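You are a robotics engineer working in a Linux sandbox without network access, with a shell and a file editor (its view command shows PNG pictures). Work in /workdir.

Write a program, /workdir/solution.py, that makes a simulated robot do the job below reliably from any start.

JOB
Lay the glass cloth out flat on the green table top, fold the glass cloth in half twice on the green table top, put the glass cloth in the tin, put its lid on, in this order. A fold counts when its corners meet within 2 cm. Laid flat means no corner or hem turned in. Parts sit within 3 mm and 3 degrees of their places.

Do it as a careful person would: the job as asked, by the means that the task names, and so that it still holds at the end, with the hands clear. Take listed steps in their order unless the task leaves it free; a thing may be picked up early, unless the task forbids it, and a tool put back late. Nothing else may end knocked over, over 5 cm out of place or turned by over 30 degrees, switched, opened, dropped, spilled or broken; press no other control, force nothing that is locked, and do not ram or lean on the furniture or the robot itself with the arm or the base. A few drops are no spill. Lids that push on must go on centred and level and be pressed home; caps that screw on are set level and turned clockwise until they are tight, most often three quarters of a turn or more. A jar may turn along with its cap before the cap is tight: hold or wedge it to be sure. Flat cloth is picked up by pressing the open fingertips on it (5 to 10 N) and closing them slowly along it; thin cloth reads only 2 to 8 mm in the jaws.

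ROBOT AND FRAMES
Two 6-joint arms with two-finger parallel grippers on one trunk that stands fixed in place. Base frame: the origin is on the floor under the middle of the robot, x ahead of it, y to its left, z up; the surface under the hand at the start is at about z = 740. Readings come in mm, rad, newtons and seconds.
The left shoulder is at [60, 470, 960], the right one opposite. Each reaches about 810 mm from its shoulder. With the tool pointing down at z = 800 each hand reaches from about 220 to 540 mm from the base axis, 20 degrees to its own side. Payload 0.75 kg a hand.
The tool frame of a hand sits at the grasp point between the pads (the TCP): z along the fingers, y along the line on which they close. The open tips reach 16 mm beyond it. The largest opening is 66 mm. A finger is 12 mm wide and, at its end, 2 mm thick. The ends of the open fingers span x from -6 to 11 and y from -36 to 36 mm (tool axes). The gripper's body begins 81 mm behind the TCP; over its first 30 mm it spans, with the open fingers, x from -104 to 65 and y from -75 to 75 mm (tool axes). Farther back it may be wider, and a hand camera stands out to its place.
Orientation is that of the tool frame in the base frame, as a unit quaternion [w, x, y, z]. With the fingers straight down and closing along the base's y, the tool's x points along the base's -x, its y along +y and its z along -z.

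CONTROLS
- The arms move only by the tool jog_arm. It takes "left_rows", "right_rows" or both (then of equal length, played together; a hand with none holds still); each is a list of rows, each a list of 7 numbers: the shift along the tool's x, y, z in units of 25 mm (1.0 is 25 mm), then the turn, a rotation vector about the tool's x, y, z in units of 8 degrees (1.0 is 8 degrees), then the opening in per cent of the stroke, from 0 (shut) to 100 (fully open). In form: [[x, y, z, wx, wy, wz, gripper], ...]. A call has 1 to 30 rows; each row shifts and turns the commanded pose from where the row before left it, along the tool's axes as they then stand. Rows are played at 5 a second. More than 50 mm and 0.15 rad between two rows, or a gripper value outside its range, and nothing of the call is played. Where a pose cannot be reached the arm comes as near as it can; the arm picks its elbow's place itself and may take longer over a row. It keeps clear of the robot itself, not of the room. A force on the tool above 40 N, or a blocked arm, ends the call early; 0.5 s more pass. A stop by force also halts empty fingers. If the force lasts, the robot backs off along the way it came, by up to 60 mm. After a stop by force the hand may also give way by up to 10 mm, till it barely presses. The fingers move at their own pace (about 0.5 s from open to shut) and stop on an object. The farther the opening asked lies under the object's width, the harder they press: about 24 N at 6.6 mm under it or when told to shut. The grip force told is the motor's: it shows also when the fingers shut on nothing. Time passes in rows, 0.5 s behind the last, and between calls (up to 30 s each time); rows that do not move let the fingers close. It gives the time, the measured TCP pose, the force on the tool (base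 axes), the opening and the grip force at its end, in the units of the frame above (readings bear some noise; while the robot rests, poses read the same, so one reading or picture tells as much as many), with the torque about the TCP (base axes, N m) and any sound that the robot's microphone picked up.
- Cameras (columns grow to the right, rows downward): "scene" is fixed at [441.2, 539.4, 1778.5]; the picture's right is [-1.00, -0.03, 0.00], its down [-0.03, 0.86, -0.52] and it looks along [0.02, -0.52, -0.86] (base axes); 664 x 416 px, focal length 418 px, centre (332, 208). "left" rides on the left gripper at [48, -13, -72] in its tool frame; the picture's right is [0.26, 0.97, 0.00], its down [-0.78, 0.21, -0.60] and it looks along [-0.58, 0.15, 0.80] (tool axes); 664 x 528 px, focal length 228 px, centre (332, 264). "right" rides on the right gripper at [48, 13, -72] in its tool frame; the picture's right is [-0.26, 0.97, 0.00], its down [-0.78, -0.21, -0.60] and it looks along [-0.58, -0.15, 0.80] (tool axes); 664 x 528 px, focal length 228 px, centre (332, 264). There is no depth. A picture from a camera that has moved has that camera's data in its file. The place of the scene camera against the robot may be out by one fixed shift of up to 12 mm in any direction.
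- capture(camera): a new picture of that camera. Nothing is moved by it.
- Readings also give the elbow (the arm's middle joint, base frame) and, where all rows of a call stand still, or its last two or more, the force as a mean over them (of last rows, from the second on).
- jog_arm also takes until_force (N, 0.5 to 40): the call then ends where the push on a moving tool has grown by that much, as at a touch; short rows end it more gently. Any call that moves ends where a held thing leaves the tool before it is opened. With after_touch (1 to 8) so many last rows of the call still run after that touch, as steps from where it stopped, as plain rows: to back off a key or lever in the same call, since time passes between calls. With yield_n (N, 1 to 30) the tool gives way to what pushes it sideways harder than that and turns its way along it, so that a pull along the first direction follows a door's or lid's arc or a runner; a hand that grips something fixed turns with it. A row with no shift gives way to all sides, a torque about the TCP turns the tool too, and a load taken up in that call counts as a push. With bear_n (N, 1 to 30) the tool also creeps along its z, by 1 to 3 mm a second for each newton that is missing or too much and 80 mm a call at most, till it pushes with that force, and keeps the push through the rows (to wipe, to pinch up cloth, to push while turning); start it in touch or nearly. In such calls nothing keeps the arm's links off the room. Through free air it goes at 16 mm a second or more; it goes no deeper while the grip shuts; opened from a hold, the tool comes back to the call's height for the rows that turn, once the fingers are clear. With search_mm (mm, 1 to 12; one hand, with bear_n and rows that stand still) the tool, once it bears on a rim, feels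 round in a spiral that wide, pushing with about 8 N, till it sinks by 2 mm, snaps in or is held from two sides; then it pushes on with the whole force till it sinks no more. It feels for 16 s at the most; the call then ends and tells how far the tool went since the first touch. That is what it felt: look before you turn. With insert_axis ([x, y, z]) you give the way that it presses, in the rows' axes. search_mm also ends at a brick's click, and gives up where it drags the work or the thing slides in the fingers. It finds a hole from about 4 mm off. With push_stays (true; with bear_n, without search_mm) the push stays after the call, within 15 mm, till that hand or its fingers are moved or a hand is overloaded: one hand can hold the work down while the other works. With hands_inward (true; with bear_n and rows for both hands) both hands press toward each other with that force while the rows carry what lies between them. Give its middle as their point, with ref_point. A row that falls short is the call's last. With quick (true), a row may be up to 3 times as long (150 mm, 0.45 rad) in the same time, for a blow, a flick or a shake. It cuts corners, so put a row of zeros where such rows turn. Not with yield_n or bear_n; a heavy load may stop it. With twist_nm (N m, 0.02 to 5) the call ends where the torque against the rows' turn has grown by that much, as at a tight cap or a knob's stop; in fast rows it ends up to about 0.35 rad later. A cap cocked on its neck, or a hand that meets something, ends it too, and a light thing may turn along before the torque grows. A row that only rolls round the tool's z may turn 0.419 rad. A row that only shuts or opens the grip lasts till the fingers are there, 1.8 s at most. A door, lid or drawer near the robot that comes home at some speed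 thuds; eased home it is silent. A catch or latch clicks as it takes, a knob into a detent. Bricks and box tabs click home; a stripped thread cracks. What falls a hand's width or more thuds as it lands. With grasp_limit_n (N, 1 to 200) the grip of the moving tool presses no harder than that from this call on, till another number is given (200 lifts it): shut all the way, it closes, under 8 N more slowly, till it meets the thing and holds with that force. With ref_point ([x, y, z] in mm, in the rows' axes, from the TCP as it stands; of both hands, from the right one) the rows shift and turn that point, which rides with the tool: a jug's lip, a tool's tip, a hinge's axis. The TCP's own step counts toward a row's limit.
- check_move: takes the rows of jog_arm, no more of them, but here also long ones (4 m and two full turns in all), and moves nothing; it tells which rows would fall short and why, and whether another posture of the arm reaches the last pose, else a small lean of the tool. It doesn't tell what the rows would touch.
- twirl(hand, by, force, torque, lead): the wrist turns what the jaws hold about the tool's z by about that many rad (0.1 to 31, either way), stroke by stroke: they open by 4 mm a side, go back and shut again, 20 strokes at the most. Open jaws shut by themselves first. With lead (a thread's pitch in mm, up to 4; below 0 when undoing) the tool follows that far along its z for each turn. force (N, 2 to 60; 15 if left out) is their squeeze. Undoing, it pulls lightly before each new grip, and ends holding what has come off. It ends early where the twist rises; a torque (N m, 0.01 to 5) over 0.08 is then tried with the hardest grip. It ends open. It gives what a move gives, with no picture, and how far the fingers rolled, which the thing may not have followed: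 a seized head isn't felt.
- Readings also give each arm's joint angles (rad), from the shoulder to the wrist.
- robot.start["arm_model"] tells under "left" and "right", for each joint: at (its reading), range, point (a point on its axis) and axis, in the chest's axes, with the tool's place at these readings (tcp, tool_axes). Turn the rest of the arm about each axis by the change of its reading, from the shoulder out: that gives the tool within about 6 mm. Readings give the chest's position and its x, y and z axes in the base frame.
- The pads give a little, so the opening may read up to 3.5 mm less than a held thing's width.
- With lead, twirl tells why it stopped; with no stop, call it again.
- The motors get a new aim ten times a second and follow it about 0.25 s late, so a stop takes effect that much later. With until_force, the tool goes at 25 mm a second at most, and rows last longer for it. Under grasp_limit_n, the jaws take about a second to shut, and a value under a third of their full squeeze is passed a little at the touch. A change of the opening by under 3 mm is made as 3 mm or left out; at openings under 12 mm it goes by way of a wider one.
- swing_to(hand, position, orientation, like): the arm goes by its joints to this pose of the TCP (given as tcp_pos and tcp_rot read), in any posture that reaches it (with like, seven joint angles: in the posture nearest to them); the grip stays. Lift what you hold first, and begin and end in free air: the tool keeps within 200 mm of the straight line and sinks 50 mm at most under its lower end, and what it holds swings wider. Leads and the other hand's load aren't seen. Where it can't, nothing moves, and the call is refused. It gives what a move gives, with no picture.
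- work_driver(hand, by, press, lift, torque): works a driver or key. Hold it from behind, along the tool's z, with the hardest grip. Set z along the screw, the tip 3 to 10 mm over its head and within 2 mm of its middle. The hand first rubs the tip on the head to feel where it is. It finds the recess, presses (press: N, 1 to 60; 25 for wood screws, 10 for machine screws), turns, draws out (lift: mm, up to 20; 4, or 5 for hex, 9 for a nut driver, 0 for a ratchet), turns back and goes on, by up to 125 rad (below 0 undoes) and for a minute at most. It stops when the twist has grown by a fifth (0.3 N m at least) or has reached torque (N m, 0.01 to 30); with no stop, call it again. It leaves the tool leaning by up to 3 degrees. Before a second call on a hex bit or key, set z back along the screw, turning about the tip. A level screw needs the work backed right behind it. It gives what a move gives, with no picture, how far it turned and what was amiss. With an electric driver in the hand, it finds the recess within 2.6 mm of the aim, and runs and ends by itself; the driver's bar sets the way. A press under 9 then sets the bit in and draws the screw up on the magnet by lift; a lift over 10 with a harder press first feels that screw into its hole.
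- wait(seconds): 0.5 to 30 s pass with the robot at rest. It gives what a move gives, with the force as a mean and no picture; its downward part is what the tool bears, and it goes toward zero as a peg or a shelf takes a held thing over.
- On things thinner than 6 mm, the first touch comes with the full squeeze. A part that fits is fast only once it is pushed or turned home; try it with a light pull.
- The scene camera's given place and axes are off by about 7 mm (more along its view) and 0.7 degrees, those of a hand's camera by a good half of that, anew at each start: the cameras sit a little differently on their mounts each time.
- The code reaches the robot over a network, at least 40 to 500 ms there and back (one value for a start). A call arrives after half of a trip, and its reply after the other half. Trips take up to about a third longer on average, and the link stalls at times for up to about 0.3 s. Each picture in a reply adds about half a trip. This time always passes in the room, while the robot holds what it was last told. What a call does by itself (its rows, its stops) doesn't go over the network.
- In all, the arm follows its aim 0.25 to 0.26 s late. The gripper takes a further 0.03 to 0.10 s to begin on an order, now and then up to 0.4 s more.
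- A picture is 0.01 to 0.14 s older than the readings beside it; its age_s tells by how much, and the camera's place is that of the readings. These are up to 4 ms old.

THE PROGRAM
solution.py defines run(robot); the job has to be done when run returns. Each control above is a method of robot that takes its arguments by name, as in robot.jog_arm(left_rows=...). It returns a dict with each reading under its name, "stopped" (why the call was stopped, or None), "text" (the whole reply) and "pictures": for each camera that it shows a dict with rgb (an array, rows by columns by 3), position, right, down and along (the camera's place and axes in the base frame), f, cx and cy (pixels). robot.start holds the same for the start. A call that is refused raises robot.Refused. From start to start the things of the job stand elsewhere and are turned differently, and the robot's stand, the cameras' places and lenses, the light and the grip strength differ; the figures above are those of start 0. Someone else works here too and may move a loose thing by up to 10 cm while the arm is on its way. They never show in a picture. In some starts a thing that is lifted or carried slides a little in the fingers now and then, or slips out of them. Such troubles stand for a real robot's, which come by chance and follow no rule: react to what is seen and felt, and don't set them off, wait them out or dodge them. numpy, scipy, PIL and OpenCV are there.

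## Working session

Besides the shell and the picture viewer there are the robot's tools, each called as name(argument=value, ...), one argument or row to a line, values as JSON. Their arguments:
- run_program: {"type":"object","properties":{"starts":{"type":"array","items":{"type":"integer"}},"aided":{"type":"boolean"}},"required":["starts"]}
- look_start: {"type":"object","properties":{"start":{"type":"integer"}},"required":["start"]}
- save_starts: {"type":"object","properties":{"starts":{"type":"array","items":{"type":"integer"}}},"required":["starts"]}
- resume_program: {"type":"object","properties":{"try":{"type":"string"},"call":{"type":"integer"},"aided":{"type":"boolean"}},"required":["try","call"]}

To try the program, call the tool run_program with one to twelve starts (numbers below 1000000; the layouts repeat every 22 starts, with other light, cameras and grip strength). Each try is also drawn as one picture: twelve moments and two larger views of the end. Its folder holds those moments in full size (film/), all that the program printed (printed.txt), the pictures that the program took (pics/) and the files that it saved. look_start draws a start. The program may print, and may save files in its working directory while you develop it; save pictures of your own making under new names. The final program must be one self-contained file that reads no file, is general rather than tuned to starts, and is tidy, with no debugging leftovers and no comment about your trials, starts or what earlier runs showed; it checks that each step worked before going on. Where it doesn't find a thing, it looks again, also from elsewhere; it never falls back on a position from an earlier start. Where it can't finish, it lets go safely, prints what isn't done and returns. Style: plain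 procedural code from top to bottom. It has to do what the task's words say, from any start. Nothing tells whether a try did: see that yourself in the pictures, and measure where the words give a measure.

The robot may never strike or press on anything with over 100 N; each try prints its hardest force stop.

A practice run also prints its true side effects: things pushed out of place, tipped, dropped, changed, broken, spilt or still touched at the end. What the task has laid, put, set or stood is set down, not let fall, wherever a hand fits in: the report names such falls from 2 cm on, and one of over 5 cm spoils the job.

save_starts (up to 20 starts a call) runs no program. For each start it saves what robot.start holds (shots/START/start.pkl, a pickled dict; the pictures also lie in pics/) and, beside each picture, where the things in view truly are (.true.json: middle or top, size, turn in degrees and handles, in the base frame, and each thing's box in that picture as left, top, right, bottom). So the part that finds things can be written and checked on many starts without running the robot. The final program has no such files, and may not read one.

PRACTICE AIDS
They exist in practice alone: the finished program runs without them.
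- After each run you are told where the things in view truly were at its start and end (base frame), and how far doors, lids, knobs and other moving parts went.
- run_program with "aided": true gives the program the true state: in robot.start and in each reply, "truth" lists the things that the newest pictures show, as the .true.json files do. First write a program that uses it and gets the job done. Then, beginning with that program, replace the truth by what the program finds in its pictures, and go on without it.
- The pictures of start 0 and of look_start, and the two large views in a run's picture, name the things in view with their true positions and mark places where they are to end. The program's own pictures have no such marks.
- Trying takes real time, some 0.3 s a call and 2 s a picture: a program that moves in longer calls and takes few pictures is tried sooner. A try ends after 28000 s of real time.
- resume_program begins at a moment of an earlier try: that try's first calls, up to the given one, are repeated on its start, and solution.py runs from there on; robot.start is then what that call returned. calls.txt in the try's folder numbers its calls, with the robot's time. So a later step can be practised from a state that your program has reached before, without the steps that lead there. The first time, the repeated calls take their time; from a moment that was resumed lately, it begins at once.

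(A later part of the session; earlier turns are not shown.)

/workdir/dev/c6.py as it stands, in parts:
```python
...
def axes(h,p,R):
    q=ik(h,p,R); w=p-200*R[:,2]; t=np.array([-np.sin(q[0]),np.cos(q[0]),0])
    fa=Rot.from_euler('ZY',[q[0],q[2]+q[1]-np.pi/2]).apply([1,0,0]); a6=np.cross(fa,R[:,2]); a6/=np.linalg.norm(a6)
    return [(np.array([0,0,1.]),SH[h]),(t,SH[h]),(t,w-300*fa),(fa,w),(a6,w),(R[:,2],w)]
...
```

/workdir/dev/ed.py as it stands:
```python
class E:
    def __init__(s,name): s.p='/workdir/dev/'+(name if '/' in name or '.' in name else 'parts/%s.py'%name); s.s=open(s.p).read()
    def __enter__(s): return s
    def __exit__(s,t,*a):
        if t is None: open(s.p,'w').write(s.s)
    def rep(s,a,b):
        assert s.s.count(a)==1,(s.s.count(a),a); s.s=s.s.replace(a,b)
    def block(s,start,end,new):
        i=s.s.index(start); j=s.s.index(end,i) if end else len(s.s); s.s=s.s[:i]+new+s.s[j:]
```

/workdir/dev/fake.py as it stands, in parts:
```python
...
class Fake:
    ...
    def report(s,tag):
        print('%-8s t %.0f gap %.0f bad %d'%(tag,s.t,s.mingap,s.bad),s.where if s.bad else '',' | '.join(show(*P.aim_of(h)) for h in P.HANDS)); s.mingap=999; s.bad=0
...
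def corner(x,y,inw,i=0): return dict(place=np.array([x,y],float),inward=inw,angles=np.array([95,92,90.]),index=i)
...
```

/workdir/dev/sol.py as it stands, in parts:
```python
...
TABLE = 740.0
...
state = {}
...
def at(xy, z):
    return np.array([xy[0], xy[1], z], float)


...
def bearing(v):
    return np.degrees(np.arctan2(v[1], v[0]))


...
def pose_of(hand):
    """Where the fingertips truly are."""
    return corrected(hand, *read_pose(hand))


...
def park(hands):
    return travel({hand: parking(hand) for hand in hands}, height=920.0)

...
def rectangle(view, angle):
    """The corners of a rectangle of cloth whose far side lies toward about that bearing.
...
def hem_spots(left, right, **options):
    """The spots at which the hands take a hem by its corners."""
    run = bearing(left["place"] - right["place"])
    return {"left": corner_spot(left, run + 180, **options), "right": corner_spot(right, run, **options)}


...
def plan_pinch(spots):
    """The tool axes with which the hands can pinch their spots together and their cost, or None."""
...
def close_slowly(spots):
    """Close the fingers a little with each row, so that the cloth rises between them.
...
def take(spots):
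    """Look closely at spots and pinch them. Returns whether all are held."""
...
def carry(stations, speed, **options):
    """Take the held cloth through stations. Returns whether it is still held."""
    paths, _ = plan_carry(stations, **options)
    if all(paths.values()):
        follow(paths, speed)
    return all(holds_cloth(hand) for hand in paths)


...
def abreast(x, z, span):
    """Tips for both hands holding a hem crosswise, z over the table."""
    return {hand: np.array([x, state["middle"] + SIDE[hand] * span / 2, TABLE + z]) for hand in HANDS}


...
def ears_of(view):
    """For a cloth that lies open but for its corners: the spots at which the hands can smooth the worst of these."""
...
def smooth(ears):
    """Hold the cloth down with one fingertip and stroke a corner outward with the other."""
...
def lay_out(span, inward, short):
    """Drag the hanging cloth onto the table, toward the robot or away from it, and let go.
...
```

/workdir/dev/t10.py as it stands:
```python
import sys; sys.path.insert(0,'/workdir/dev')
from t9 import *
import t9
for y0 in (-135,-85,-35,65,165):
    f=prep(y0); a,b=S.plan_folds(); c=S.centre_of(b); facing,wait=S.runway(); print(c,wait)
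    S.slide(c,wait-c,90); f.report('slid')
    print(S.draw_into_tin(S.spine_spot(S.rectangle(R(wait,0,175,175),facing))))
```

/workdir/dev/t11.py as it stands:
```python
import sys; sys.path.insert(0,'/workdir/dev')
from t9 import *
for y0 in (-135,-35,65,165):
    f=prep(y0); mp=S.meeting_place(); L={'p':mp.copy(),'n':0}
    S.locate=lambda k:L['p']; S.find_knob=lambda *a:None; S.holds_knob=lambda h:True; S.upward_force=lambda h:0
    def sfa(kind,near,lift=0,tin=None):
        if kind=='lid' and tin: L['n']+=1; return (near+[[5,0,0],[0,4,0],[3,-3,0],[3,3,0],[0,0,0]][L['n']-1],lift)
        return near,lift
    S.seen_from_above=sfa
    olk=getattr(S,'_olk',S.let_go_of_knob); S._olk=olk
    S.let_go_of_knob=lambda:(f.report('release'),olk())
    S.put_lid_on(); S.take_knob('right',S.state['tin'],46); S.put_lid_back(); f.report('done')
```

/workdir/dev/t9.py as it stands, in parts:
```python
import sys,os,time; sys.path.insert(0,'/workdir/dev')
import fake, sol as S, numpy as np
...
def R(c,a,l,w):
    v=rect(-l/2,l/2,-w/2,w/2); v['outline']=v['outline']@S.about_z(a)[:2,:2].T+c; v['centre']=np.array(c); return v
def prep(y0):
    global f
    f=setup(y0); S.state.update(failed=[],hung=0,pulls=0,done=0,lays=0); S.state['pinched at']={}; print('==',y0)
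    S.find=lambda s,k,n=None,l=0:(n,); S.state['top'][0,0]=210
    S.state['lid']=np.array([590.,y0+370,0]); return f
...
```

```bash
cd /workdir && cat > /tmp/e.py <<'E'
from ed import E
with E('p5') as e:
    e.rep('''    tilts = {hand: 0.0 if upright else bearing(-axes[2, ::-2]) for hand, (_, axes) in poses.items()}
''','''    tilts = {hand: 0.0 if upright else bearing(-state["pinched"][hand][1][2, ::-2]) for hand in poses}
''')
    e.rep('''            state["pinched at"][hand] = tip = pose_of(hand)[0][:2]
''','''            tip = pose_of(hand)[0][:2]
''')
    e.rep('''    drift = close_slowly(spots)
''','''    state["pinched"].update({hand: pose_of(hand) for hand in spots})
    drift = close_slowly(spots)
''')
    e.rep('at(state["pinched at"][hand], TABLE + 20)','at(state["pinched"][hand][0], TABLE + 20)')
    e.rep("or else keep their tilt;","or else keep the tilt of their pinch;")
with E('p9') as e:
    e.rep('"pinched at": {}','"pinched": {}')
E
PYTHONPATH=dev python3 /tmp/e.py && sed -i "s/pinched at/pinched/" dev/dbg.py dev/t9.py dev/t10.py dev/t11.py 2>/dev/null; cat > dev/t12.py <<'E'
import sys; sys.path.insert(0,'/workdir/dev')
import t9; from t9 import *
for y0 in [int(a) for a in sys.argv[1:]] or (-135,-35,65,165):
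    f=prep(y0); m=S.state['middle']
    for x,inward in ((610,False),(270,False),(270,True)):
        sg=1 if x>400 else -1
        hem=S.hem_spots(corner(x,m+175,-90-45*sg),corner(x,m-175,90+45*sg))
        print('take',S.take(hem))
        if not S.plan_pinch(hem): continue
        S.carry([S.abreast(440,200,270),S.abreast(440,400,320)],220)
        S.lay_out(320,inward,False); f.report('laid'); S.park(S.HANDS)
    v=R([435,m],0,350,350); cs=S.rectangle(v,0)
    for k in ((0,1),(2,3)):
        orig=S.rectangle; S.rectangle=lambda *a:[dict(c,missing=18 if i in k else 0) for i,c in enumerate(cs)]
        ears=S.ears_of(v); S.rectangle=orig
        if S.plan_pinch(ears): S.smooth(ears); f.report('smooth')
        else: print('no plan',k)
E
dev/build.sh && cd /tmp && python3 /workdir/dev/t12.py | cut -c1-200; V=1 python3 /workdir/dev/t12.py -35 | sed -n 2,20p
```

```text
== -135
pinch    t 15 gap 135 bad 0  (599 61 754) hd -10 tl 32 ro 0 | (601 -236 754) hd -0 tl 4 ro 0
take True
lay 174.0 610.0
laid     t 30 gap 113 bad 0  (610 110 830) hd -10 tl 35 ro 0 | (610 -286 830) hd -0 tl 5 ro -0
pinch    t 47 gap 132 bad 0  (279 60 754) hd -0 tl -0 ro 0 | (279 -236 754) hd -0 tl -0 ro 0
take True
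lay 174.0 610.0
laid     t 62 gap 107 bad 0  (610 110 830) hd 0 tl 40 ro 0 | (610 -286 830) hd 0 tl 5 ro 0
pinch    t 80 gap 132 bad 0  (279 60 754) hd -0 tl -0 ro 0 | (279 -236 754) hd -0 tl -0 ro 0
take True
lay 700.0 268.0
laid     t 94 gap 107 bad 0  (268 110 830) hd -20 tl -0 ro 0 | (268 -286 830) hd 0 tl -0 ro 0
smooth {'left': (array([260.,  87.]), 39.0, 'hd -135 tl 4 ro 0'), 'right': (array([ 260., -263.]), 39.0, 'hd -45 tl -0 ro 0')}
smooth   t 111 gap 128 bad 3 ('left', array([268.2,  80.4, 735. ]), np.True_) (268 80 830) hd -135 tl 4 ro 0 | (269 -254 830) hd -45 tl -0 ro 0
smooth {'left': (array([610.,  87.]), 39.0, 'hd -45 tl 28 ro 0'), 'right': (array([ 610., -263.]), 39.0, 'hd 45 tl 4 ro 0')}
smooth   t 124 gap 142 bad 0  (594 82 830) hd -45 tl 28 ro 0 | (594 -255 830) hd 45 tl 4 ro 0
== -35
pinch    t 15 gap 135 bad 0  (600 148 754) hd -5 tl 16 ro 0 | (600 -148 754) hd 5 tl 16 ro 0
take True
lay 174.0 610.0
laid     t 30 gap 106 bad 0  (610 198 830) hd -5 tl 15 ro 0 | (610 -198 830) hd 5 tl 15 ro 0
pinch    t 47 gap 132 bad 0  (279 148 754) hd -0 tl -0 ro 0 | (279 -148 754) hd -0 tl -0 ro 0
take True
lay 174.0 610.0
laid     t 62 gap 106 bad 0  (610 198 830) hd 0 tl 20 ro 0 | (610 -198 830) hd 0 tl 20 ro 0
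pinch    t 80 gap 132 bad 0  (279 148 754) hd -0 tl -0 ro 0 | (279 -148 754) hd -0 tl -0 ro 0
take True
lay 700.0 268.0
laid     t 94 gap 106 bad 0  (268 198 830) hd -10 tl -0 ro 0 | (268 -198 830) hd 10 tl -0 ro 0
smooth {'left': (array([260., 175.]), 39.0, 'hd -135 tl 4 ro 0'), 'right': (array([ 260., -175.]), 39.0, 'hd 135 tl 4 ro 0')}
smooth   t 109 gap 85 bad 6 ('right', array([ 268.4, -167.3,  736.8]), np.True_) (268 167 830) hd -135 tl 4 ro 0 | (268 -167 830) hd 135 tl 4 ro 0
smooth {'left': (array([610., 175.]), 39.0, 'hd -40 tl 12 ro 0'), 'right': (array([ 610., -175.]), 39.0, 'hd 40 tl 12 ro 0')}
smooth   t 122 gap 84 bad 0  (592 170 830) hd -40 tl 12 ro 0 | (592 -170 830) hd 40 tl 12 ro 0
== 65
pinch    t 15 gap 135 bad 9 ('right', array([ 590.4, -121.5,  729. ]), np.True_) (601 181 754) hd 0 tl 12 ro 0 | (597 -118 754) hd 20 tl 20 ro 0
take True
lay 174.0 610.0
laid     t 30 gap 110 bad 0  (610 231 830) hd 1 tl 15 ro 0 | (610 -165 830) hd 21 tl 20 ro -0
pinch    t 47 gap 135 bad 0  (279 181 754) hd -0 tl -0 ro 0 | (279 -115 754) hd -0 tl 16 ro 0
take True
lay 174.0 610.0
laid     t 62 gap 106 bad 0  (610 231 830) hd 0 tl 15 ro 0 | (610 -165 830) hd 0 tl 25 ro 0
pinch    t 80 gap 135 bad 0  (279 181 754) hd -0 tl -0 ro 0 | (279 -115 754) hd -0 tl 16 ro 0
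take True
lay 700.0 268.0
laid     t 95 gap 106 bad 0  (268 231 830) hd 0 tl -0 ro 0 | (268 -165 830) hd 10 tl -0 ro 0
smooth {'left': (array([260., 208.]), 39.0, 'hd -135 tl 4 ro 0'), 'right': (array([ 260., -142.]), 39.0, 'hd 135 tl 4 ro 0')}
smooth   t 110 gap 85 bad 6 ('right', array([ 268.4, -134.7,  736.2]), np.True_) (269 200 830) hd -135 tl 4 ro 0 | (268 -135 830) hd 135 tl 4 ro 0
smooth {'left': (array([610., 208.]), 39.0, 'hd -45 tl 8 ro 0'), 'right': (array([ 610., -142.]), 39.0, 'hd 45 tl 20 ro 0')}
smooth   t 123 gap 92 bad 9 ('right', array([ 593.9, -135.7,  730.2]), np.True_) (594 201 830) hd -45 tl 8 ro 0 | (594 -136 830) hd 45 tl 20 ro 0
== 165
take False
pinch    t 16 gap 135 bad 0  (279 286 754) hd -0 tl -0 ro 0 | (279 -10 754) hd -0 tl 16 ro 0
take True
lay 174.0 610.0
c 38     t 28 gap 128 bad 9 ('right', array([608.7, -22. , 747.4]), np.True_) (610 298 747) hd 0 tl -0 ro 0 | (610 -22 747) hd 70 tl 35 ro -20
laid     t 32 gap 186 bad 3 ('right', array([610., -60., 748.]), np.True_) (610 336 830) hd 0 tl -0 ro 0 | (610 -60 830) hd 70 tl 35 ro -20
pinch    t 51 gap 135 bad 0  (279 286 754) hd -0 tl -0 ro 0 | (279 -10 754) hd -0 tl 16 ro 0
take True
lay 680.0 268.0
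laid     t 66 gap 128 bad 0  (268 336 830) hd -0 tl -0 ro 0 | (268 -60 830) hd 30 tl -0 ro 0
smooth {'left': (array([260., 313.]), 39.0, 'hd 45 tl -0 ro 0'), 'right': (array([260., -37.]), 39.0, 'hd 135 tl 4 ro 0')}
smooth   t 84 gap 132 bad 3 ('right', array([268.1, -31.1, 733.9]), np.True_) (267 305 830) hd 45 tl -0 ro 0 | (268 -31 830) hd 135 tl 4 ro 0
no plan (2, 3)
pinch    t 15 gap 135 bad 0  (600 148 754) hd -5 tl 16 ro 0 | (600 -148 754) hd 5 tl 16 ro 0
take True
       (440 135 940) hd -5 tl -0 ro 0 | (440 -135 940) hd 5 tl -0 ro 0
       (440 160 1140) hd -5 tl 20 ro 0 | (440 -160 1140) hd 5 tl 20 ro 0
lay 174.0 610.0
       (174 160 1105) hd -5 tl -0 ro 0 | (174 -160 1105) hd 5 tl -0 ro 0
       (174 160 990) hd -5 tl -0 ro 0 | (174 -160 990) hd 5 tl -0 ro 0
       (320 160 945) hd -5 tl -0 ro 0 | (320 -160 945) hd 5 tl -0 ro 0
       (430 160 840) hd -5 tl -0 ro 0 | (430 -160 840) hd 5 tl -0 ro 0
       (565 160 764) hd -5 tl 5 ro 0 | (565 -160 764) hd 5 tl 5 ro 0
       (598 160 750) hd -5 tl 15 ro 0 | (598 -160 750) hd 5 tl 15 ro 0
       (610 160 747) hd -5 tl 15 ro 0 | (610 -160 747) hd 5 tl 15 ro 0
laid     t 30 gap 106 bad 0  (610 198 830) hd -5 tl 15 ro 0 | (610 -198 830) hd 5 tl 15 ro 0
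pinch    t 47 gap 132 bad 0  (279 148 754) hd -0 tl -0 ro 0 | (279 -148 754) hd -0 tl -0 ro 0
take True
       (440 135 940) hd 0 tl -0 ro 0 | (440 -135 940) hd 0 tl -0 ro 0
       (440 160 1140) hd 0 tl 20 ro 0 | (440 -160 1140) hd 0 tl 20 ro 0
lay 174.0 610.0
       (174 160 1105) hd 0 tl -0 ro 0 | (174 -160 1105) hd 0 tl -0 ro 0
```

```bash
cd /workdir; ls; ls dev dev/parts; wc -l dev/parts/*; cat dev/x18.py; cat dev/build.sh
```

```text
cnt
dev
pics
runs
shots
solution.py
start0
view
dev:
build.sh
c1.py
c2.py
c3.py
c4.py
c5.py
c6.py
cp.py
dbg.py
dl.py
e1.py
e2.py
e3.py
e4.py
ears.py
ed.py
fake.py
lg.sh
lib0.py
m.py
mv.py
off.py
parts
parts_v1
parts_v2
parts_v3
parts_v4
parts_v5
parts_v6
parts_v7
parts_v8
parts_v9
pin.py
pp.py
rel.py
rounds.py
sol.py
summ.py
sv.py
t1.py
t10.py
t11.py
t12.py
t2.py
t3.py
t4.py
t9.py
tc.py
v1.py
x1.py
x10.py
x11.py
x12.py
x13.py
x14.py
x15.py
x16.py
x17.py
x18.py
x2.py
x3.py
x4.py
x5.py
x6.py
x7.py
x8.py
x9.py

dev/parts:
p1.py
p2.py
p3.py
p4.py
p5.py
p6.py
p7.py
p9.py
  401 dev/parts/p1.py
  243 dev/parts/p2.py
  113 dev/parts/p3.py
  168 dev/parts/p4.py
  571 dev/parts/p5.py
  101 dev/parts/p6.py
  184 dev/parts/p7.py
   80 dev/parts/p9.py
 1861 total
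_run=run
def run(robot):
    s=start_no(); _D['limit']=640
    k=[0,1,2,3,4,5,7,9,10,13,16,18].index(s)
    if k%2: PINCHES['corner']=(1,43.,7.3,9.)
    TRAIL[0]=70.*((k//2)%2)
    note('SETUP',PINCHES['corner'],TRAIL)
    _run(robot)
#!/bin/bash
# build.sh [final|extra.py]
cd /workdir
if [ "$1" = final ]; then cat dev/parts/p*.py | grep -v '#D$' > solution.py
else cat dev/parts/p*.py dev/dbg.py $1 > solution.py; fi
cp solution.py dev/sol.py; python3 -c "import ast;ast.parse(open('solution.py').read())"
```

```bash
cd /workdir; cat dev/parts/p1*.py dev/parts/p2*.py
```

```text
"""Lay the glass cloth flat, fold it twice, put it in the tin and put the lid on.

Lengths are in mm and angles in degrees; places are in the base frame. The pose
of a hand is the point between its fingertips together with the tool's axes.
"""
import cv2
import numpy as np
from scipy.ndimage import gaussian_filter1d, map_coordinates
from scipy.optimize import least_squares
from scipy.spatial.transform import Rotation

HANDS = ("left", "right")
SIDE = {"left": 1.0, "right": -1.0}
OTHER = {"left": "right", "right": "left"}
UP = np.array([0.0, 0.0, 1.0])

# The arms and their grippers.
UPPER_ARM, FOREARM, WRIST_TO_TCP = 305.9, 300.0, 200.0
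STROKE = 66.0
TIP = np.array([4.0, 0.0, 16.0])
GRIPPER_HULL = np.array([[x, s * y, z] for s in (1, -1) for x, y, z in (
    (56, 27, -64), (68, 27, -80), (20, 75, -81), (-20, 75, -81),
    (-104, 25, -81), (-132, 25, -105), (18, 45, -40), (-18, 45, -40))], float)
FINGER_HULL = np.array([[4, y, z] for y in (-16, 16) for z in (16, -24)], float)
GRIPPER_BALLS = np.array([
    (0, 0, -5, 20), (0, 22, -50, 20), (0, -22, -50, 20), (58, 0, -76, 32), (-50, 0, -118, 20),
    (-102, 0, -116, 33), (0, 0, -130, 38), (0, 0, -165, 40), (0, 0, -200, 45),
    *((0, y, -95, 22) for y in (-60, -30, 0, 30, 60))], float)
BALL_RADII = np.r_[GRIPPER_BALLS[:, 3], np.full(5, 48.0)]
STAND_FRONT, STAND_TOP = 184.0, 865.0

# The things of the job.
TABLE = 740.0
CLOTH, STRIPE = 346.0, 8.0
TIN_HALF, TIN_RIM = 112.7, 790.0
LID_HALF, LID_PLATE, KNOB_TOP, KNOB_WIDTH = 114.0, 751.0, 774.0, 24.0

state = {}


class Unfinished(Exception):
    """A step of the job cannot be done."""


# ---------------------------------------------------------------- geometry

def unit(v):
    return np.asarray(v, float) / (np.linalg.norm(v, axis=-1, keepdims=True) + 1e-9)


def dot(a, b):
    return (a * b).sum(axis=-1)


def distance(a, b):
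    return np.linalg.norm(np.subtract(a, b), axis=-1)


def at(xy, z):
    return np.array([xy[0], xy[1], z], float)


def direction(angle):
    return np.array([np.cos(np.radians(angle)), np.sin(np.radians(angle))])


def bearing(v):
    return np.degrees(np.arctan2(v[1], v[0]))


def wrapped(angle, period=360.0):
    return (angle + period / 2) % period - period / 2


def about_z(angle):
    return Rotation.from_euler("z", angle, degrees=True).as_matrix()


def tool_axes(heading, tilt=0.0, roll=0.0):
    """Fingers down, leaning by tilt toward heading and closing across it; roll leans them sideways."""
    angles = np.stack(np.broadcast_arrays(heading, roll, np.negative(tilt)), axis=-1)
    return Rotation.from_euler("ZXY", angles, degrees=True).as_matrix() @ np.diag([-1.0, 1.0, -1.0])


def heading_of(axes):
    return bearing(axes[:, 1]) - 90


def angle_between(axes, other):
    return np.degrees(np.arccos(np.clip(((axes * other).sum(axis=(-1, -2)) - 1) / 2, -1, 1)))


# ---------------------------------------------------------------- arm model

def azimuth(hand, place):
    return bearing(np.asarray(place)[:2] - state["shoulder"][hand][:2])


def joint_lines(hand, tcp, axes):
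    """Axis and a point on it for each of the six joints, from the shoulder out."""
    shoulder, fingers = state["shoulder"][hand], axes[..., 2]
    wrist = tcp - WRIST_TO_TCP * fingers
    arm = wrist - shoulder
    out, span = unit(arm * [1, 1, 0]), np.linalg.norm(arm, axis=-1)
    cosine = (span ** 2 + UPPER_ARM ** 2 - FOREARM ** 2) / (2 * span * UPPER_ARM)
    rise = (np.arctan2(arm[..., 2], dot(arm, out)) + np.arccos(np.minimum(cosine, 1.0)))[..., None]
    elbow = shoulder + UPPER_ARM * (np.cos(rise) * out + np.sin(rise) * UP)
    forearm, across = unit(wrist - elbow), np.cross(UP, out)
    return [(UP, shoulder), (across, shoulder), (across, elbow), (forearm, wrist),
            (unit(np.cross(forearm, fingers)), wrist), (fingers, wrist)]


def wrist_roll(hand, tip, axes):
    bend = joint_lines(hand, tip - axes @ TIP, axes)[4][0]
    return np.degrees(np.arctan2(dot(bend, axes[..., 0]), dot(bend, axes[..., 1])))


def within_reach(hand, tip, axes, margin=0.0):
    lines = joint_lines(hand, tip - axes @ TIP, axes)
    (_, shoulder), (across, _), (_, elbow), (forearm, wrist), (bend, _), (fingers, _) = lines
    return ((distance(wrist, shoulder) < 586 - margin) & (elbow[..., 2] > shoulder[2] + 60)
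            & (dot(forearm, fingers) > -0.5) & (dot(forearm, fingers) < 0.975)
            & (dot(bend, across) > 0.25) & (np.abs(wrist_roll(hand, tip, axes)) < 150))


def misalignment(lines, offsets):
    """Rigid motion of the tool that results from offsets of the joint readings."""
    turn, shift = np.eye(3), np.zeros(3)
    for (axis, point), offset in list(zip(lines, offsets))[::-1]:
        step = cv2.Rodrigues(np.radians(offset) * axis)[0]
        turn, shift = step @ turn, step @ (shift - point) + point
    return turn, shift


def read_pose(hand):
    w, x, y, z = state["readings"][hand + "_tcp_rot"]
    return (np.array(state["readings"][hand + "_tcp_pos"], float),
            Rotation.from_quat([x, y, z, w]).as_matrix())


def corrected(hand, tcp, axes):
    turn, shift = misalignment(joint_lines(hand, tcp, axes), state["offsets"][hand])
    return turn @ (tcp + axes @ TIP) + shift, turn @ axes


def pose_of(hand):
    """Where the fingertips truly are."""
    return corrected(hand, *read_pose(hand))


def aim_of(hand):
    """Where the fingertips were last sent."""
    return corrected(hand, *state["aim"][hand])


def as_read(hand, tip, axes):
    """The readings at which the fingertips truly have this pose."""
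    tcp, read = tip - axes @ TIP, axes
    for _ in range(4):
        turn, shift = misalignment(joint_lines(hand, tcp, read), state["offsets"][hand])
        tcp, read = turn.T @ (tip - axes @ TIP - shift), turn.T @ axes
    return tcp, read


def turn_between(hand, start, end):
    """The turn from one pose to another (in tool axes) that does not pass the wrist's stop."""
    turn = Rotation.from_matrix(start[1].T @ end[1]).as_rotvec()
    (base, roll), (last_base, last_roll) = (
        (azimuth(hand, tip), wrapped(heading_of(axes) - azimuth(hand, tip)))
        for tip, axes in (start[:2], end[:2]))
    if abs(wrapped(last_base - base) + last_roll - roll) > 180:
        turn -= 2 * np.pi * unit(turn)
    return turn


def on_gripper(tip, axes, points):
    """Where points given in the tool's frame are."""
    return tip + (points - TIP) @ np.swapaxes(axes, -1, -2)


def clear_of_things(tip, axes):
    """Whether the gripper stays off the table, the stand and the tin's walls."""
    body, fingers = on_gripper(tip, axes, GRIPPER_HULL), on_gripper(tip, axes, FINGER_HULL)
    blocked = (body[..., 2] < TABLE + 20) | (body[..., 0] < STAND_FRONT) & (body[..., 2] < STAND_TOP)
    blocked = blocked.any(axis=-1)
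    for points, inside in ((body, 0), (fingers, TIN_HALF - 12)) if "tin" in state else ():
        off_centre = square_distance(points[..., :2], state["tin"])
        blocked |= ((off_centre > inside) & (off_centre < TIN_HALF + 12)
                    & (points[..., 2] < TIN_RIM + 10)).any(axis=-1)
    return ~blocked


def square_distance(points, place):
    """Half the side of the square about place (x, y, yaw) on which each point lies."""
    return np.abs((points - place[:2]) @ about_z(place[2])[:2, :2]).max(axis=-1)


def least_tilt(hand, tip, heading, low=0, high=45, margin=0.0):
    """The most upright tilt with which the hand gets there, or None."""
    for tilt in range(low, high + 1, 3):
        axes = tool_axes(heading, tilt)
        if within_reach(hand, tip, axes, margin):
            return tilt if clear_of_things(tip, axes) else None
    return None


def arm_balls(hand, tip, axes):
    """The centres of balls with BALL_RADII that cover the gripper and the forearm."""
    (_, elbow), (_, wrist) = joint_lines(hand, tip - axes @ TIP, axes)[2:4]
    return np.concatenate([on_gripper(tip, axes, GRIPPER_BALLS[:, :3]),
                           np.linspace(wrist, elbow, 6, axis=-2)[..., 1:, :]], axis=-2)


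def gap_between(one, other):
    """The free space between two arms given as balls; one may be a stack of them."""
    return (distance(one[..., None, :], other) - BALL_RADII[:, None] - BALL_RADII).min(axis=(-1, -2))


def postures(hand, tip, candidates, costs, margin=0.0):
    """Those of the candidate axes with which a hand can be at tip and their costs, cheapest first."""
    usable = within_reach(hand, tip, candidates, margin) & clear_of_things(tip, candidates)
    order = np.flatnonzero(usable & np.isfinite(costs))
    order = order[np.argsort(costs[order])][:500]
    return candidates[order], costs[order]


def keep_apart(tips, ways):
    """The cheapest postures in which the hands don't touch, as (axes by hand, cost), or None."""
    if not all(len(costs) for _, costs in ways.values()):
        return None
    if len(ways) == 1:
        (hand, (candidates, costs)), = ways.items()
        return {hand: candidates[0]}, costs[0]
    (left, left_costs), (right, right_costs) = ways["left"], ways["right"]
    left_balls = arm_balls("left", tips["left"], left)
    best, least = None, np.inf
    for axes, cost, balls in zip(right, right_costs, arm_balls("right", tips["right"], right)):
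        count = np.searchsorted(left_costs, least - cost)
        if count == 0:
            break
        gaps = gap_between(left_balls[:count], balls)
        totals = np.where(gaps > 20, cost + left_costs[:count] + 1.5 * np.maximum(40 - gaps, 0), np.inf)
        if totals.min() < least:
            best, least = {"left": left[np.argmin(totals)], "right": axes}, totals.min()
    return best and (best, least)


# ---------------------------------------------------------------- moving

def grip_width(hand):
    return state["readings"][hand + "_grip_width"]


def follow(paths, speed=240.0, rest=0, **options):
    """Take hands through their waypoints (tip, axes, opening); None keeps a value.

    The hands' paths have equally many waypoints and are played together.
    Returns False if the motion was stopped early.
    """
    rows = {hand: [] for hand in paths}
    for waypoints in zip(*paths.values()):
        legs, count = {}, 1
        for hand, (tip, axes, opening) in zip(paths, waypoints):
            last_tip, last_axes = aim_of(hand)
            goal = as_read(hand, last_tip if tip is None else np.asarray(tip, float),
                           last_axes if axes is None else axes)
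            start = state["aim"][hand]
            shift = goal[0] - start[0]
            turn = turn_between(hand, start, goal)
            count = max(count, int(np.linalg.norm(shift) / (speed / 5)) + 1,
                        int(np.degrees(np.linalg.norm(turn)) / 8.4) + 1)
            legs[hand] = (start[1], shift, turn)
            state["aim"][hand] = goal
            if opening is not None:
                state["opening"][hand] = min(100.0, 100.0 * opening / STROKE)
        for hand, (axes, shift, turn) in legs.items():
            for _ in range(count):
                row = [*(axes.T @ shift / count / 25), *(np.degrees(turn) / count / 8)]
                rows[hand].append([float(v) for v in row + [state["opening"][hand]]])
                axes = axes @ cv2.Rodrigues(turn / count)[0]
    for hand in rows:
        rows[hand] += [[0.0] * 6 + [float(state["opening"][hand])]] * rest
    arrived = True
    for first in range(0, len(next(iter(rows.values()))), 30):
        batch = {hand + "_rows": rows[hand][first:first + 30] for hand in rows}
        reply = state["readings"] = state["robot"].jog_arm(**batch, **options)
        arrived = not reply["stopped"] and "out of reach" not in reply["text"]
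        if not arrived:
            break
    if not arrived or any(distance(read_pose(hand)[0], state["aim"][hand][0]) > 45 for hand in paths):
        note("LOST", reply["stopped"], [(h, read_pose(h)[0], state["aim"][h][0]) for h in paths], [l for l in reply["text"].split("\n") if not l.startswith(("left_", "right_", "chest", "time", "truth"))][:3])  #D
        lose_aim(paths)
        arrived = False
    trace(paths)  #D
    return arrived


def lose_aim(hands):
    """After a motion that ended early, all that is known of the hands' aims is where they are."""
    for hand in hands:
        state["aim"][hand] = read_pose(hand)
        state["adrift"].add(hand)


def regain_aim(hand):
    """Send a hand in free air to its aim outright, so that later steps start from a known pose."""
    tcp, axes = state["aim"][hand]
    try:
        state["readings"] = state["robot"].swing_to(
            hand=hand, position=tcp.tolist(), like=list(state["readings"][hand + "_joint angles"]),
            orientation=np.roll(Rotation.from_matrix(axes).as_quat(), 1).tolist())
        state["adrift"].discard(hand)
    except state["robot"].Refused as refusal:
        note("REFUSED", refusal)  #D
        pass


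def move(goals, speed=240.0, rest=0, **options):
    return follow({hand: [goal] for hand, goal in goals.items()}, speed, rest, **options)


def set_grip(hands, opening):
    """Open or shut the fingers; if a stop halts them on the way, they are told again."""
    return any(move({hand: (None, None, opening) for hand in hands}, rest=2) for _ in range(3))


def come_down(hand, tip, axes, tolerance):
    """Lower a hand onto a pose in free air, which friction and weight hold it off.

    Each descent comes the same way and allows for what the last one missed by.
    """
    aim, aside = tip + 5 * UP, at(8 * direction(azimuth(hand, tip) + 90), 0)
    for _ in range(5):
        follow({hand: [(aim + aside + 30 * UP, axes, None), (aim + 14 * UP, None, None), (aim, None, None)]},
               speed=80, rest=2)
        miss = tip - pose_of(hand)[0]
        note("came down", miss)  #D
        if np.linalg.norm(miss * [1, 1, 0.5]) < tolerance:
            return
        aim = aim + np.clip(miss, -12, 12)


def parking(hand):
    """A pose back over the stand, out of the scene camera's view of the table."""
    return np.array([150.0, SIDE[hand] * 200, 930.0]), tool_axes(-SIDE[hand] * 70), STROKE


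def drawn_in(hand, tip, axes):
    """The tip, or if the arm can't stretch so far, a point that much nearer the shoulder."""
    inward = at(unit(state["shoulder"][hand][:2] - tip[:2]), 0)
    return next((tip + step * inward for step in range(0, 90, 10)
                 if within_reach(hand, tip + step * inward, axes)), tip)


def route(hand, start, goal, height):
    """Waypoints from one pose to another by way of that height."""
    far = distance(goal[0][:2], start[0][:2]) > 60
    rise, over = (drawn_in(hand, at(tip, max(tip[2], height)), axes) if far else tip
                  for tip, axes in (start[:2], goal[:2]))
    return [(rise, start[1], None), (over, *goal[1:]), goal]


def crowding(stages, height):
    """How badly the arms get in each other's way if they go to these goals in turn."""
    poses, total = {hand: aim_of(hand) for hand in HANDS}, 0.0
    for goals in stages:
        paths = {hand: route(hand, poses[hand], goals[hand], height) for hand in goals}
        for leg in range(3):
            ends = dict(poses, **{hand: paths[hand][leg][:2] for hand in goals})
            for share in np.linspace(0.125, 1, 8):
                balls = []
                for hand in HANDS:
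                    (tip, axes), end = poses[hand], ends[hand][0]
                    turn = cv2.Rodrigues(share * turn_between(hand, poses[hand], ends[hand]))[0]
                    balls.append(arm_balls(hand, tip + share * (end - tip), axes @ turn))
                total += max(14 - gap_between(*balls), 0)
            poses = ends
    return total


def travel(goals, height=880.0):
    """Go to poses (tip, axes, opening), one hand after the other if they would meet."""
    choices = [[goals]]
    for hand in goals:
        other = OTHER[hand]
        in_turn = [{hand: goals[hand]}] + ([{other: goals[other]}] if other in goals else [])
        choices += [in_turn, [{other: parking(other)}] + in_turn]
    if crowding(choices[0], height) > 0:
        choices.sort(key=lambda stages: crowding(stages, height) + 3 * len(stages))
        note("crowded", [(len(s), crowding(s, height)) for s in choices])  #D
    for stage in choices[0]:
        if not any(follow({hand: route(hand, aim_of(hand), goal, height + extra)
                           for hand, goal in stage.items()}) for extra in (0, 30)):
            return False
        for hand in state["adrift"] & set(stage):
            regain_aim(hand)
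    return True


def park(hands):
    return travel({hand: parking(hand) for hand in hands}, height=920.0)

# ---------------------------------------------------------------- pictures

def colour_classes(shot):
    """Sort the pixels into green table, blue tinware and white or red cloth."""
    smooth = cv2.GaussianBlur(shot["rgb"].astype(np.float32), (0, 0), 0.7)
    log = np.log(smooth + 6)
    green = log[..., 1] - (log[..., 0] + log[..., 2]) / 2
    blue = log[..., 2] - log[..., 0]
    table = (green > 0.14) & (smooth[..., 1] > 70)
    if shot["camera"] not in state["table colour"] or table.mean() > 0.2:
        state["table colour"][shot["camera"]] = [
            np.median(channel[table]) for channel in (green, blue, smooth[..., 1])]
    green0, blue0, light = state["table colour"][shot["camera"]]
    shot["smooth"], shot["light"] = smooth, light
    shot["green"] = (green > green0 - 0.11) & (smooth[..., 1] > 0.2 * light)
    shot["blue"] = ~shot["green"] & (blue > blue0 + 0.14) & (smooth[..., 2] > 0.12 * light)
    shot["white"] = ~shot["green"] & (blue < blue0 + 0.06) & (smooth.max(axis=2) > 0.55 * light)
    red = log[..., 0] - log[..., 1]
    shot["red"] = np.clip(red - np.median(red[shot["white"]]) if shot["white"].any() else red, 0, 0.5)


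def prepare(camera, picture):
    shot = {"camera": camera, "rgb": picture["rgb"], "f": picture["f"],
            "centre": np.array([picture["cx"], picture["cy"]], float),
            "position": np.array(picture["position"], float),
            "axes": np.array([picture[k] for k in ("right", "down", "along")], float).T}
    colour_classes(shot)
    if camera in HANDS:
        shot["tcp"], shot["tool"] = read_pose(camera)
        shot["lines"] = joint_lines(camera, shot["tcp"], shot["tool"])
        if grip_width(camera) > 60:
            measure_mount(shot)
    return shot


def snap(camera):
    reply = state["robot"].capture(camera=camera)
    record(camera, reply)  #D
    return prepare(camera, reply["pictures"][camera])


def camera_pose(shot):
    """The calibrated place and axes of the camera that took the picture."""
    camera = shot["camera"]
    offsets = state["offsets"][camera]
    if camera == "scene":
        turn = cv2.Rodrigues(np.radians(offsets[3:]))[0]
        return shot["position"] + offsets[:3], turn @ shot["axes"]
    turn, shift = misalignment(shot["lines"], offsets)
    position = shot["position"] + shot["tool"] @ state["mount"][camera]
    return turn @ position + shift, turn @ shot["axes"]


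def project(shot, points, camera=None):
    position, axes = camera or camera_pose(shot)
    seen = (points - position) @ axes
    return seen[..., :2] / np.maximum(seen[..., 2:], 1.0) * shot["f"] + shot["centre"]


def on_plane(shot, pixels, z):
    """Where the rays through these pixels meet the level plane at height z."""
    position, axes = camera_pose(shot)
    flat = (np.atleast_2d(pixels) - shot["centre"]) / shot["f"]
    rays = np.c_[flat, np.ones(len(flat))] @ axes.T
    return position[:2] + rays[:, :2] * (z - position[2]) / np.minimum(rays[:, 2:], -0.05)


def measure_mount(shot):
    """Learn how the camera sits on its hand from the open fingertips in the picture."""
    hand = shot["camera"]
    half = grip_width(hand) / 2 + 0.5
    tips = shot["tcp"] + np.array([[8.6, half, 16.7], [8.6, -half, 16.7]]) @ shot["tool"].T

    def seen_with(mount):
        return project(shot, tips, (shot["position"] + shot["tool"] @ mount, shot["axes"]))

    nominal, found = seen_with(np.zeros(3)), []
    for pixel, opposite in zip(nominal, nominal[::-1]):
        left, top = (pixel - 32).astype(int)
        window = shot["smooth"][top:top + 65, left:left + 65].max(axis=2)
        dark, bright = np.percentile(window, [6, 65])
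        if dark > 0.6 * bright:
            return
        rows, cols = np.nonzero(largest_blob(window < (dark + bright) / 2))
        end = np.argmax(0.6 * np.sign(opposite[0] - pixel[0]) * cols - rows)
        if min(cols[end], rows[end], 64 - cols[end]) < 3:
            return
        found.append([left + cols[end] + 0.5, top + rows[end] + 0.5])
    fit = least_squares(lambda mount: (seen_with(mount) - found).ravel(), np.zeros(3))
    if np.abs(fit.fun).max() < 2 and np.linalg.norm(fit.x) < 14:
        state["mounts seen"][hand].append(fit.x)
        state["mount"][hand] = np.median(state["mounts seen"][hand], axis=0)


def largest_blob(mask):
    count, labels, stats, _ = cv2.connectedComponentsWithStats(mask.astype(np.uint8))
    return labels == 1 + np.argmax(stats[1:, 4]) if count > 1 else mask


def outlines(mask):
    found, _ = cv2.findContours(mask.astype(np.uint8), cv2.RETR_EXTERNAL, cv2.CHAIN_APPROX_NONE)
    return sorted((c[:, 0] for c in found), key=cv2.contourArea, reverse=True)


def viewpoint(hand, target, standoff, heading=None, low=0):
    """A pose from which the hand's camera sees the target clear of the fingers."""
    headings = [azimuth(hand, target)] if heading is None else [heading, azimuth(hand, target)]
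    for heading in headings:
        for tilt in range(low, 66, 3):
            axes = tool_axes(heading, tilt)
            lens = target - standoff * axes @ unit([-0.085, 0.0, 1.0])
            tip = lens + axes @ (TIP - [48.0, 0.0, -72.0])
            if within_reach(hand, tip, axes):
                return tip, axes, STROKE
    raise Unfinished("a place is too far off to look at")


# ---------------------------------------------------------------- tin and lid

def solid(kind, place, lift=0.0):
    """Corners of the tin or of the lid's plate, standing at place (x, y, yaw)."""
    if kind == "tin":
        quarter, levels = [(TIN_HALF - 4.5, TIN_HALF), (TIN_HALF, TIN_HALF - 4.5)], (TABLE, TIN_RIM)
    else:
        quarter, levels = [(LID_HALF, LID_HALF)], (LID_PLATE - 2, LID_PLATE + 0.5)
    corners = np.array([[sx * x, sy * y, z + lift] for x, y in quarter
                        for sx in (1, -1) for sy in (1, -1) for z in levels])
    return corners @ about_z(place[2]).T + at(place, 0)


def hull_distance(corners, pixels):
    """Signed distance of each pixel from the convex outline of the corners."""
    hull = corners[cv2.convexHull(corners.astype(np.float32), returnPoints=False)[:, 0]]
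    sides = np.roll(hull, -1, axis=0) - hull
    normals = np.c_[sides[:, 1], -sides[:, 0]] / np.linalg.norm(sides, axis=1)[:, None]
    return (pixels @ normals.T - (normals * hull).sum(axis=1)).max(axis=1)


def blue_edge(shot, outline):
    """The parts of a blue blob's outline that border on the table, to a fraction of a pixel."""
    along = np.roll(outline, -4, axis=0) - np.roll(outline, 4, axis=0)
    normals = np.c_[-along[:, 1], along[:, 0]] / (np.linalg.norm(along, axis=1)[:, None] + 1e-9)
    probes = outline[:, None] + np.arange(-3, 4.1, 0.5)[:, None] * normals[:, None]
    rows, cols = probes[..., 1], probes[..., 0]
    blueness = shot["smooth"][..., 2] - shot["smooth"][..., 1]
    profile = map_coordinates(blueness, [rows, cols], order=1, mode="nearest")
    inner, outer = profile[:, :2].mean(axis=1), profile[:, -2:].mean(axis=1)
    on_table = map_coordinates(shot["green"].astype(np.uint8), [rows[:, -1], cols[:, -1]], order=0)
    share = np.clip((profile - outer[:, None]) / (inner - outer + 1e-6)[:, None], 0, 1)
    edge = outline + (share.sum(axis=1) * 0.5 - 3.25)[:, None] * normals + 0.5
    return edge[(on_table > 0) & (inner - outer > 15)]


def blue_blobs(shot):
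    """The outlines of all blue things in the picture, and their edges against the table."""
    blobs = [c for c in outlines(shot["blue"]) if cv2.contourArea(c) > 150]
    return blobs, np.vstack([np.zeros((0, 2))] + [blue_edge(shot, c) for c in blobs])


def shows_knob(shot, place):
    """Whether there is something dark where the knob of a lid at this place would be."""
    def brightness(radius, heights):
        probes = np.array([at(place[:2] + radius * direction(angle), z)
                           for angle in range(0, 360, 30) for z in heights])
        return map_coordinates(shot["smooth"][..., 2], project(shot, probes).T[::-1] - 0.5, order=1)

    note("knob", shot["camera"], place, np.percentile(brightness(6, (756, 764, 772)), 30) / np.median(brightness(45, [751])))  #D
    return np.percentile(brightness(6, (756, 764, 772)), 30) < 0.8 * np.median(brightness(45, [751]))


def find(shot, kind, near=None, lift=0.0):
    """Fit the tin or the lid, raised by lift, to the picture. Returns (place, edge pixels) or None."""
    top = lift + (TIN_RIM if kind == "tin" else LID_PLATE)
    blobs, edges = blue_blobs(shot)
    best = None
    for blob in blobs[:4]:
        spread = on_plane(shot, blob, top).astype(np.float32)
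        middle, size, yaw = cv2.minAreaRect(spread)
        starts = [np.array([*middle, yaw])] if 120 < max(size) < 400 else []
        if near is not None and np.median(square_distance(spread, near)) < 170:
            starts.append(np.array(near, float))
        for place in starts:
            for reach in (190, 165):
                edge = edges[square_distance(on_plane(shot, edges, top), place) < reach]
                if len(edge) < 60:
                    break
                edge = edge[::len(edge) // 150 + 1]
                fit = least_squares(lambda p: hull_distance(project(shot, solid(kind, p, lift)), edge),
                                    place, loss="soft_l1", f_scale=0.5)
                place = fit.x
            else:
                scale = np.linalg.norm(camera_pose(shot)[0] - at(place, top)) / shot["f"]
                misfit = np.percentile(np.abs(fit.fun), 70) * scale
                local = (on_plane(shot, edge, top) - place[:2]) @ about_z(place[2])[:2, :2]
                sure = 0.1 < np.mean(np.abs(local[:, 0]) > np.abs(local[:, 1])) < 0.9
                if near is None:
                    likely = shows_knob(shot, place) == (kind == "lid")
                else:
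                    likely = np.linalg.norm(place[:2] - near[:2]) < 150
                if sure and likely and misfit < 18 and (best is None or misfit < best[0]):
                    best = (misfit, place, edge[np.abs(fit.fun) * scale < 3 * misfit + 3])
    note("find", shot["camera"], kind, best and best[:2], best and len(best[2]))  #D
    return best and best[1:]


def calibrate():
    """Fit the scene camera's pose and the joints' offsets to all sightings of tin and lid.

    A sighting is a thing at rest with its edges in pictures from several cameras.
    """
    sightings, cameras = state["sightings"], ("scene",) + HANDS
    spread = np.array([7, 7, 8, 0.45, 0.45, 0.45] + [1.5, 0.6, 0.6, 3.5, 2.5, 4.0] * 2)
    working = {}
    for hand in HANDS:
        tcp = at(state["shoulder"][hand][:2] + 500 * direction(-SIDE[hand] * 40), TABLE + 20)
        working[hand] = tcp, joint_lines(hand, tcp, tool_axes(0))

    def misfits(values):
        state["offsets"].update(zip(cameras, values[:18].reshape(3, 6)))
        terms = [0.3 * values[:18] / spread]
        for hand, (tcp, lines) in working.items():
            turn, shift = misalignment(lines, state["offsets"][hand])
            terms.append(0.3 * (turn @ tcp + shift - tcp) / 4.0)
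        for sighting, place in zip(sightings, values[18:].reshape(-1, 3)):
            sighting["place"] = place
            for shot, edge in sighting["views"]:
                error = hull_distance(project(shot, solid(sighting["kind"], place)), edge)
                terms.append(error / (1 + error ** 2) ** 0.25 * np.sqrt(25 / len(edge)))
        return np.concatenate(terms)

    first = np.concatenate([state["offsets"][c] for c in cameras] + [s["place"] for s in sightings])
    fit = least_squares(misfits, first, max_nfev=25)
    misfits(fit.x)
    note("calibrated", state["offsets"], state["mount"], [s["place"] for s in sightings], fit.cost)  #D


def find_table(shot):
    """The green top's extent: least and greatest x and y."""
    green = cv2.morphologyEx(shot["green"].astype(np.uint8), cv2.MORPH_OPEN, np.ones((5, 5)))
    rim = on_plane(shot, outlines(green)[0] + 0.5, TABLE)
    return np.percentile(rim, [3, 97], axis=0)
```

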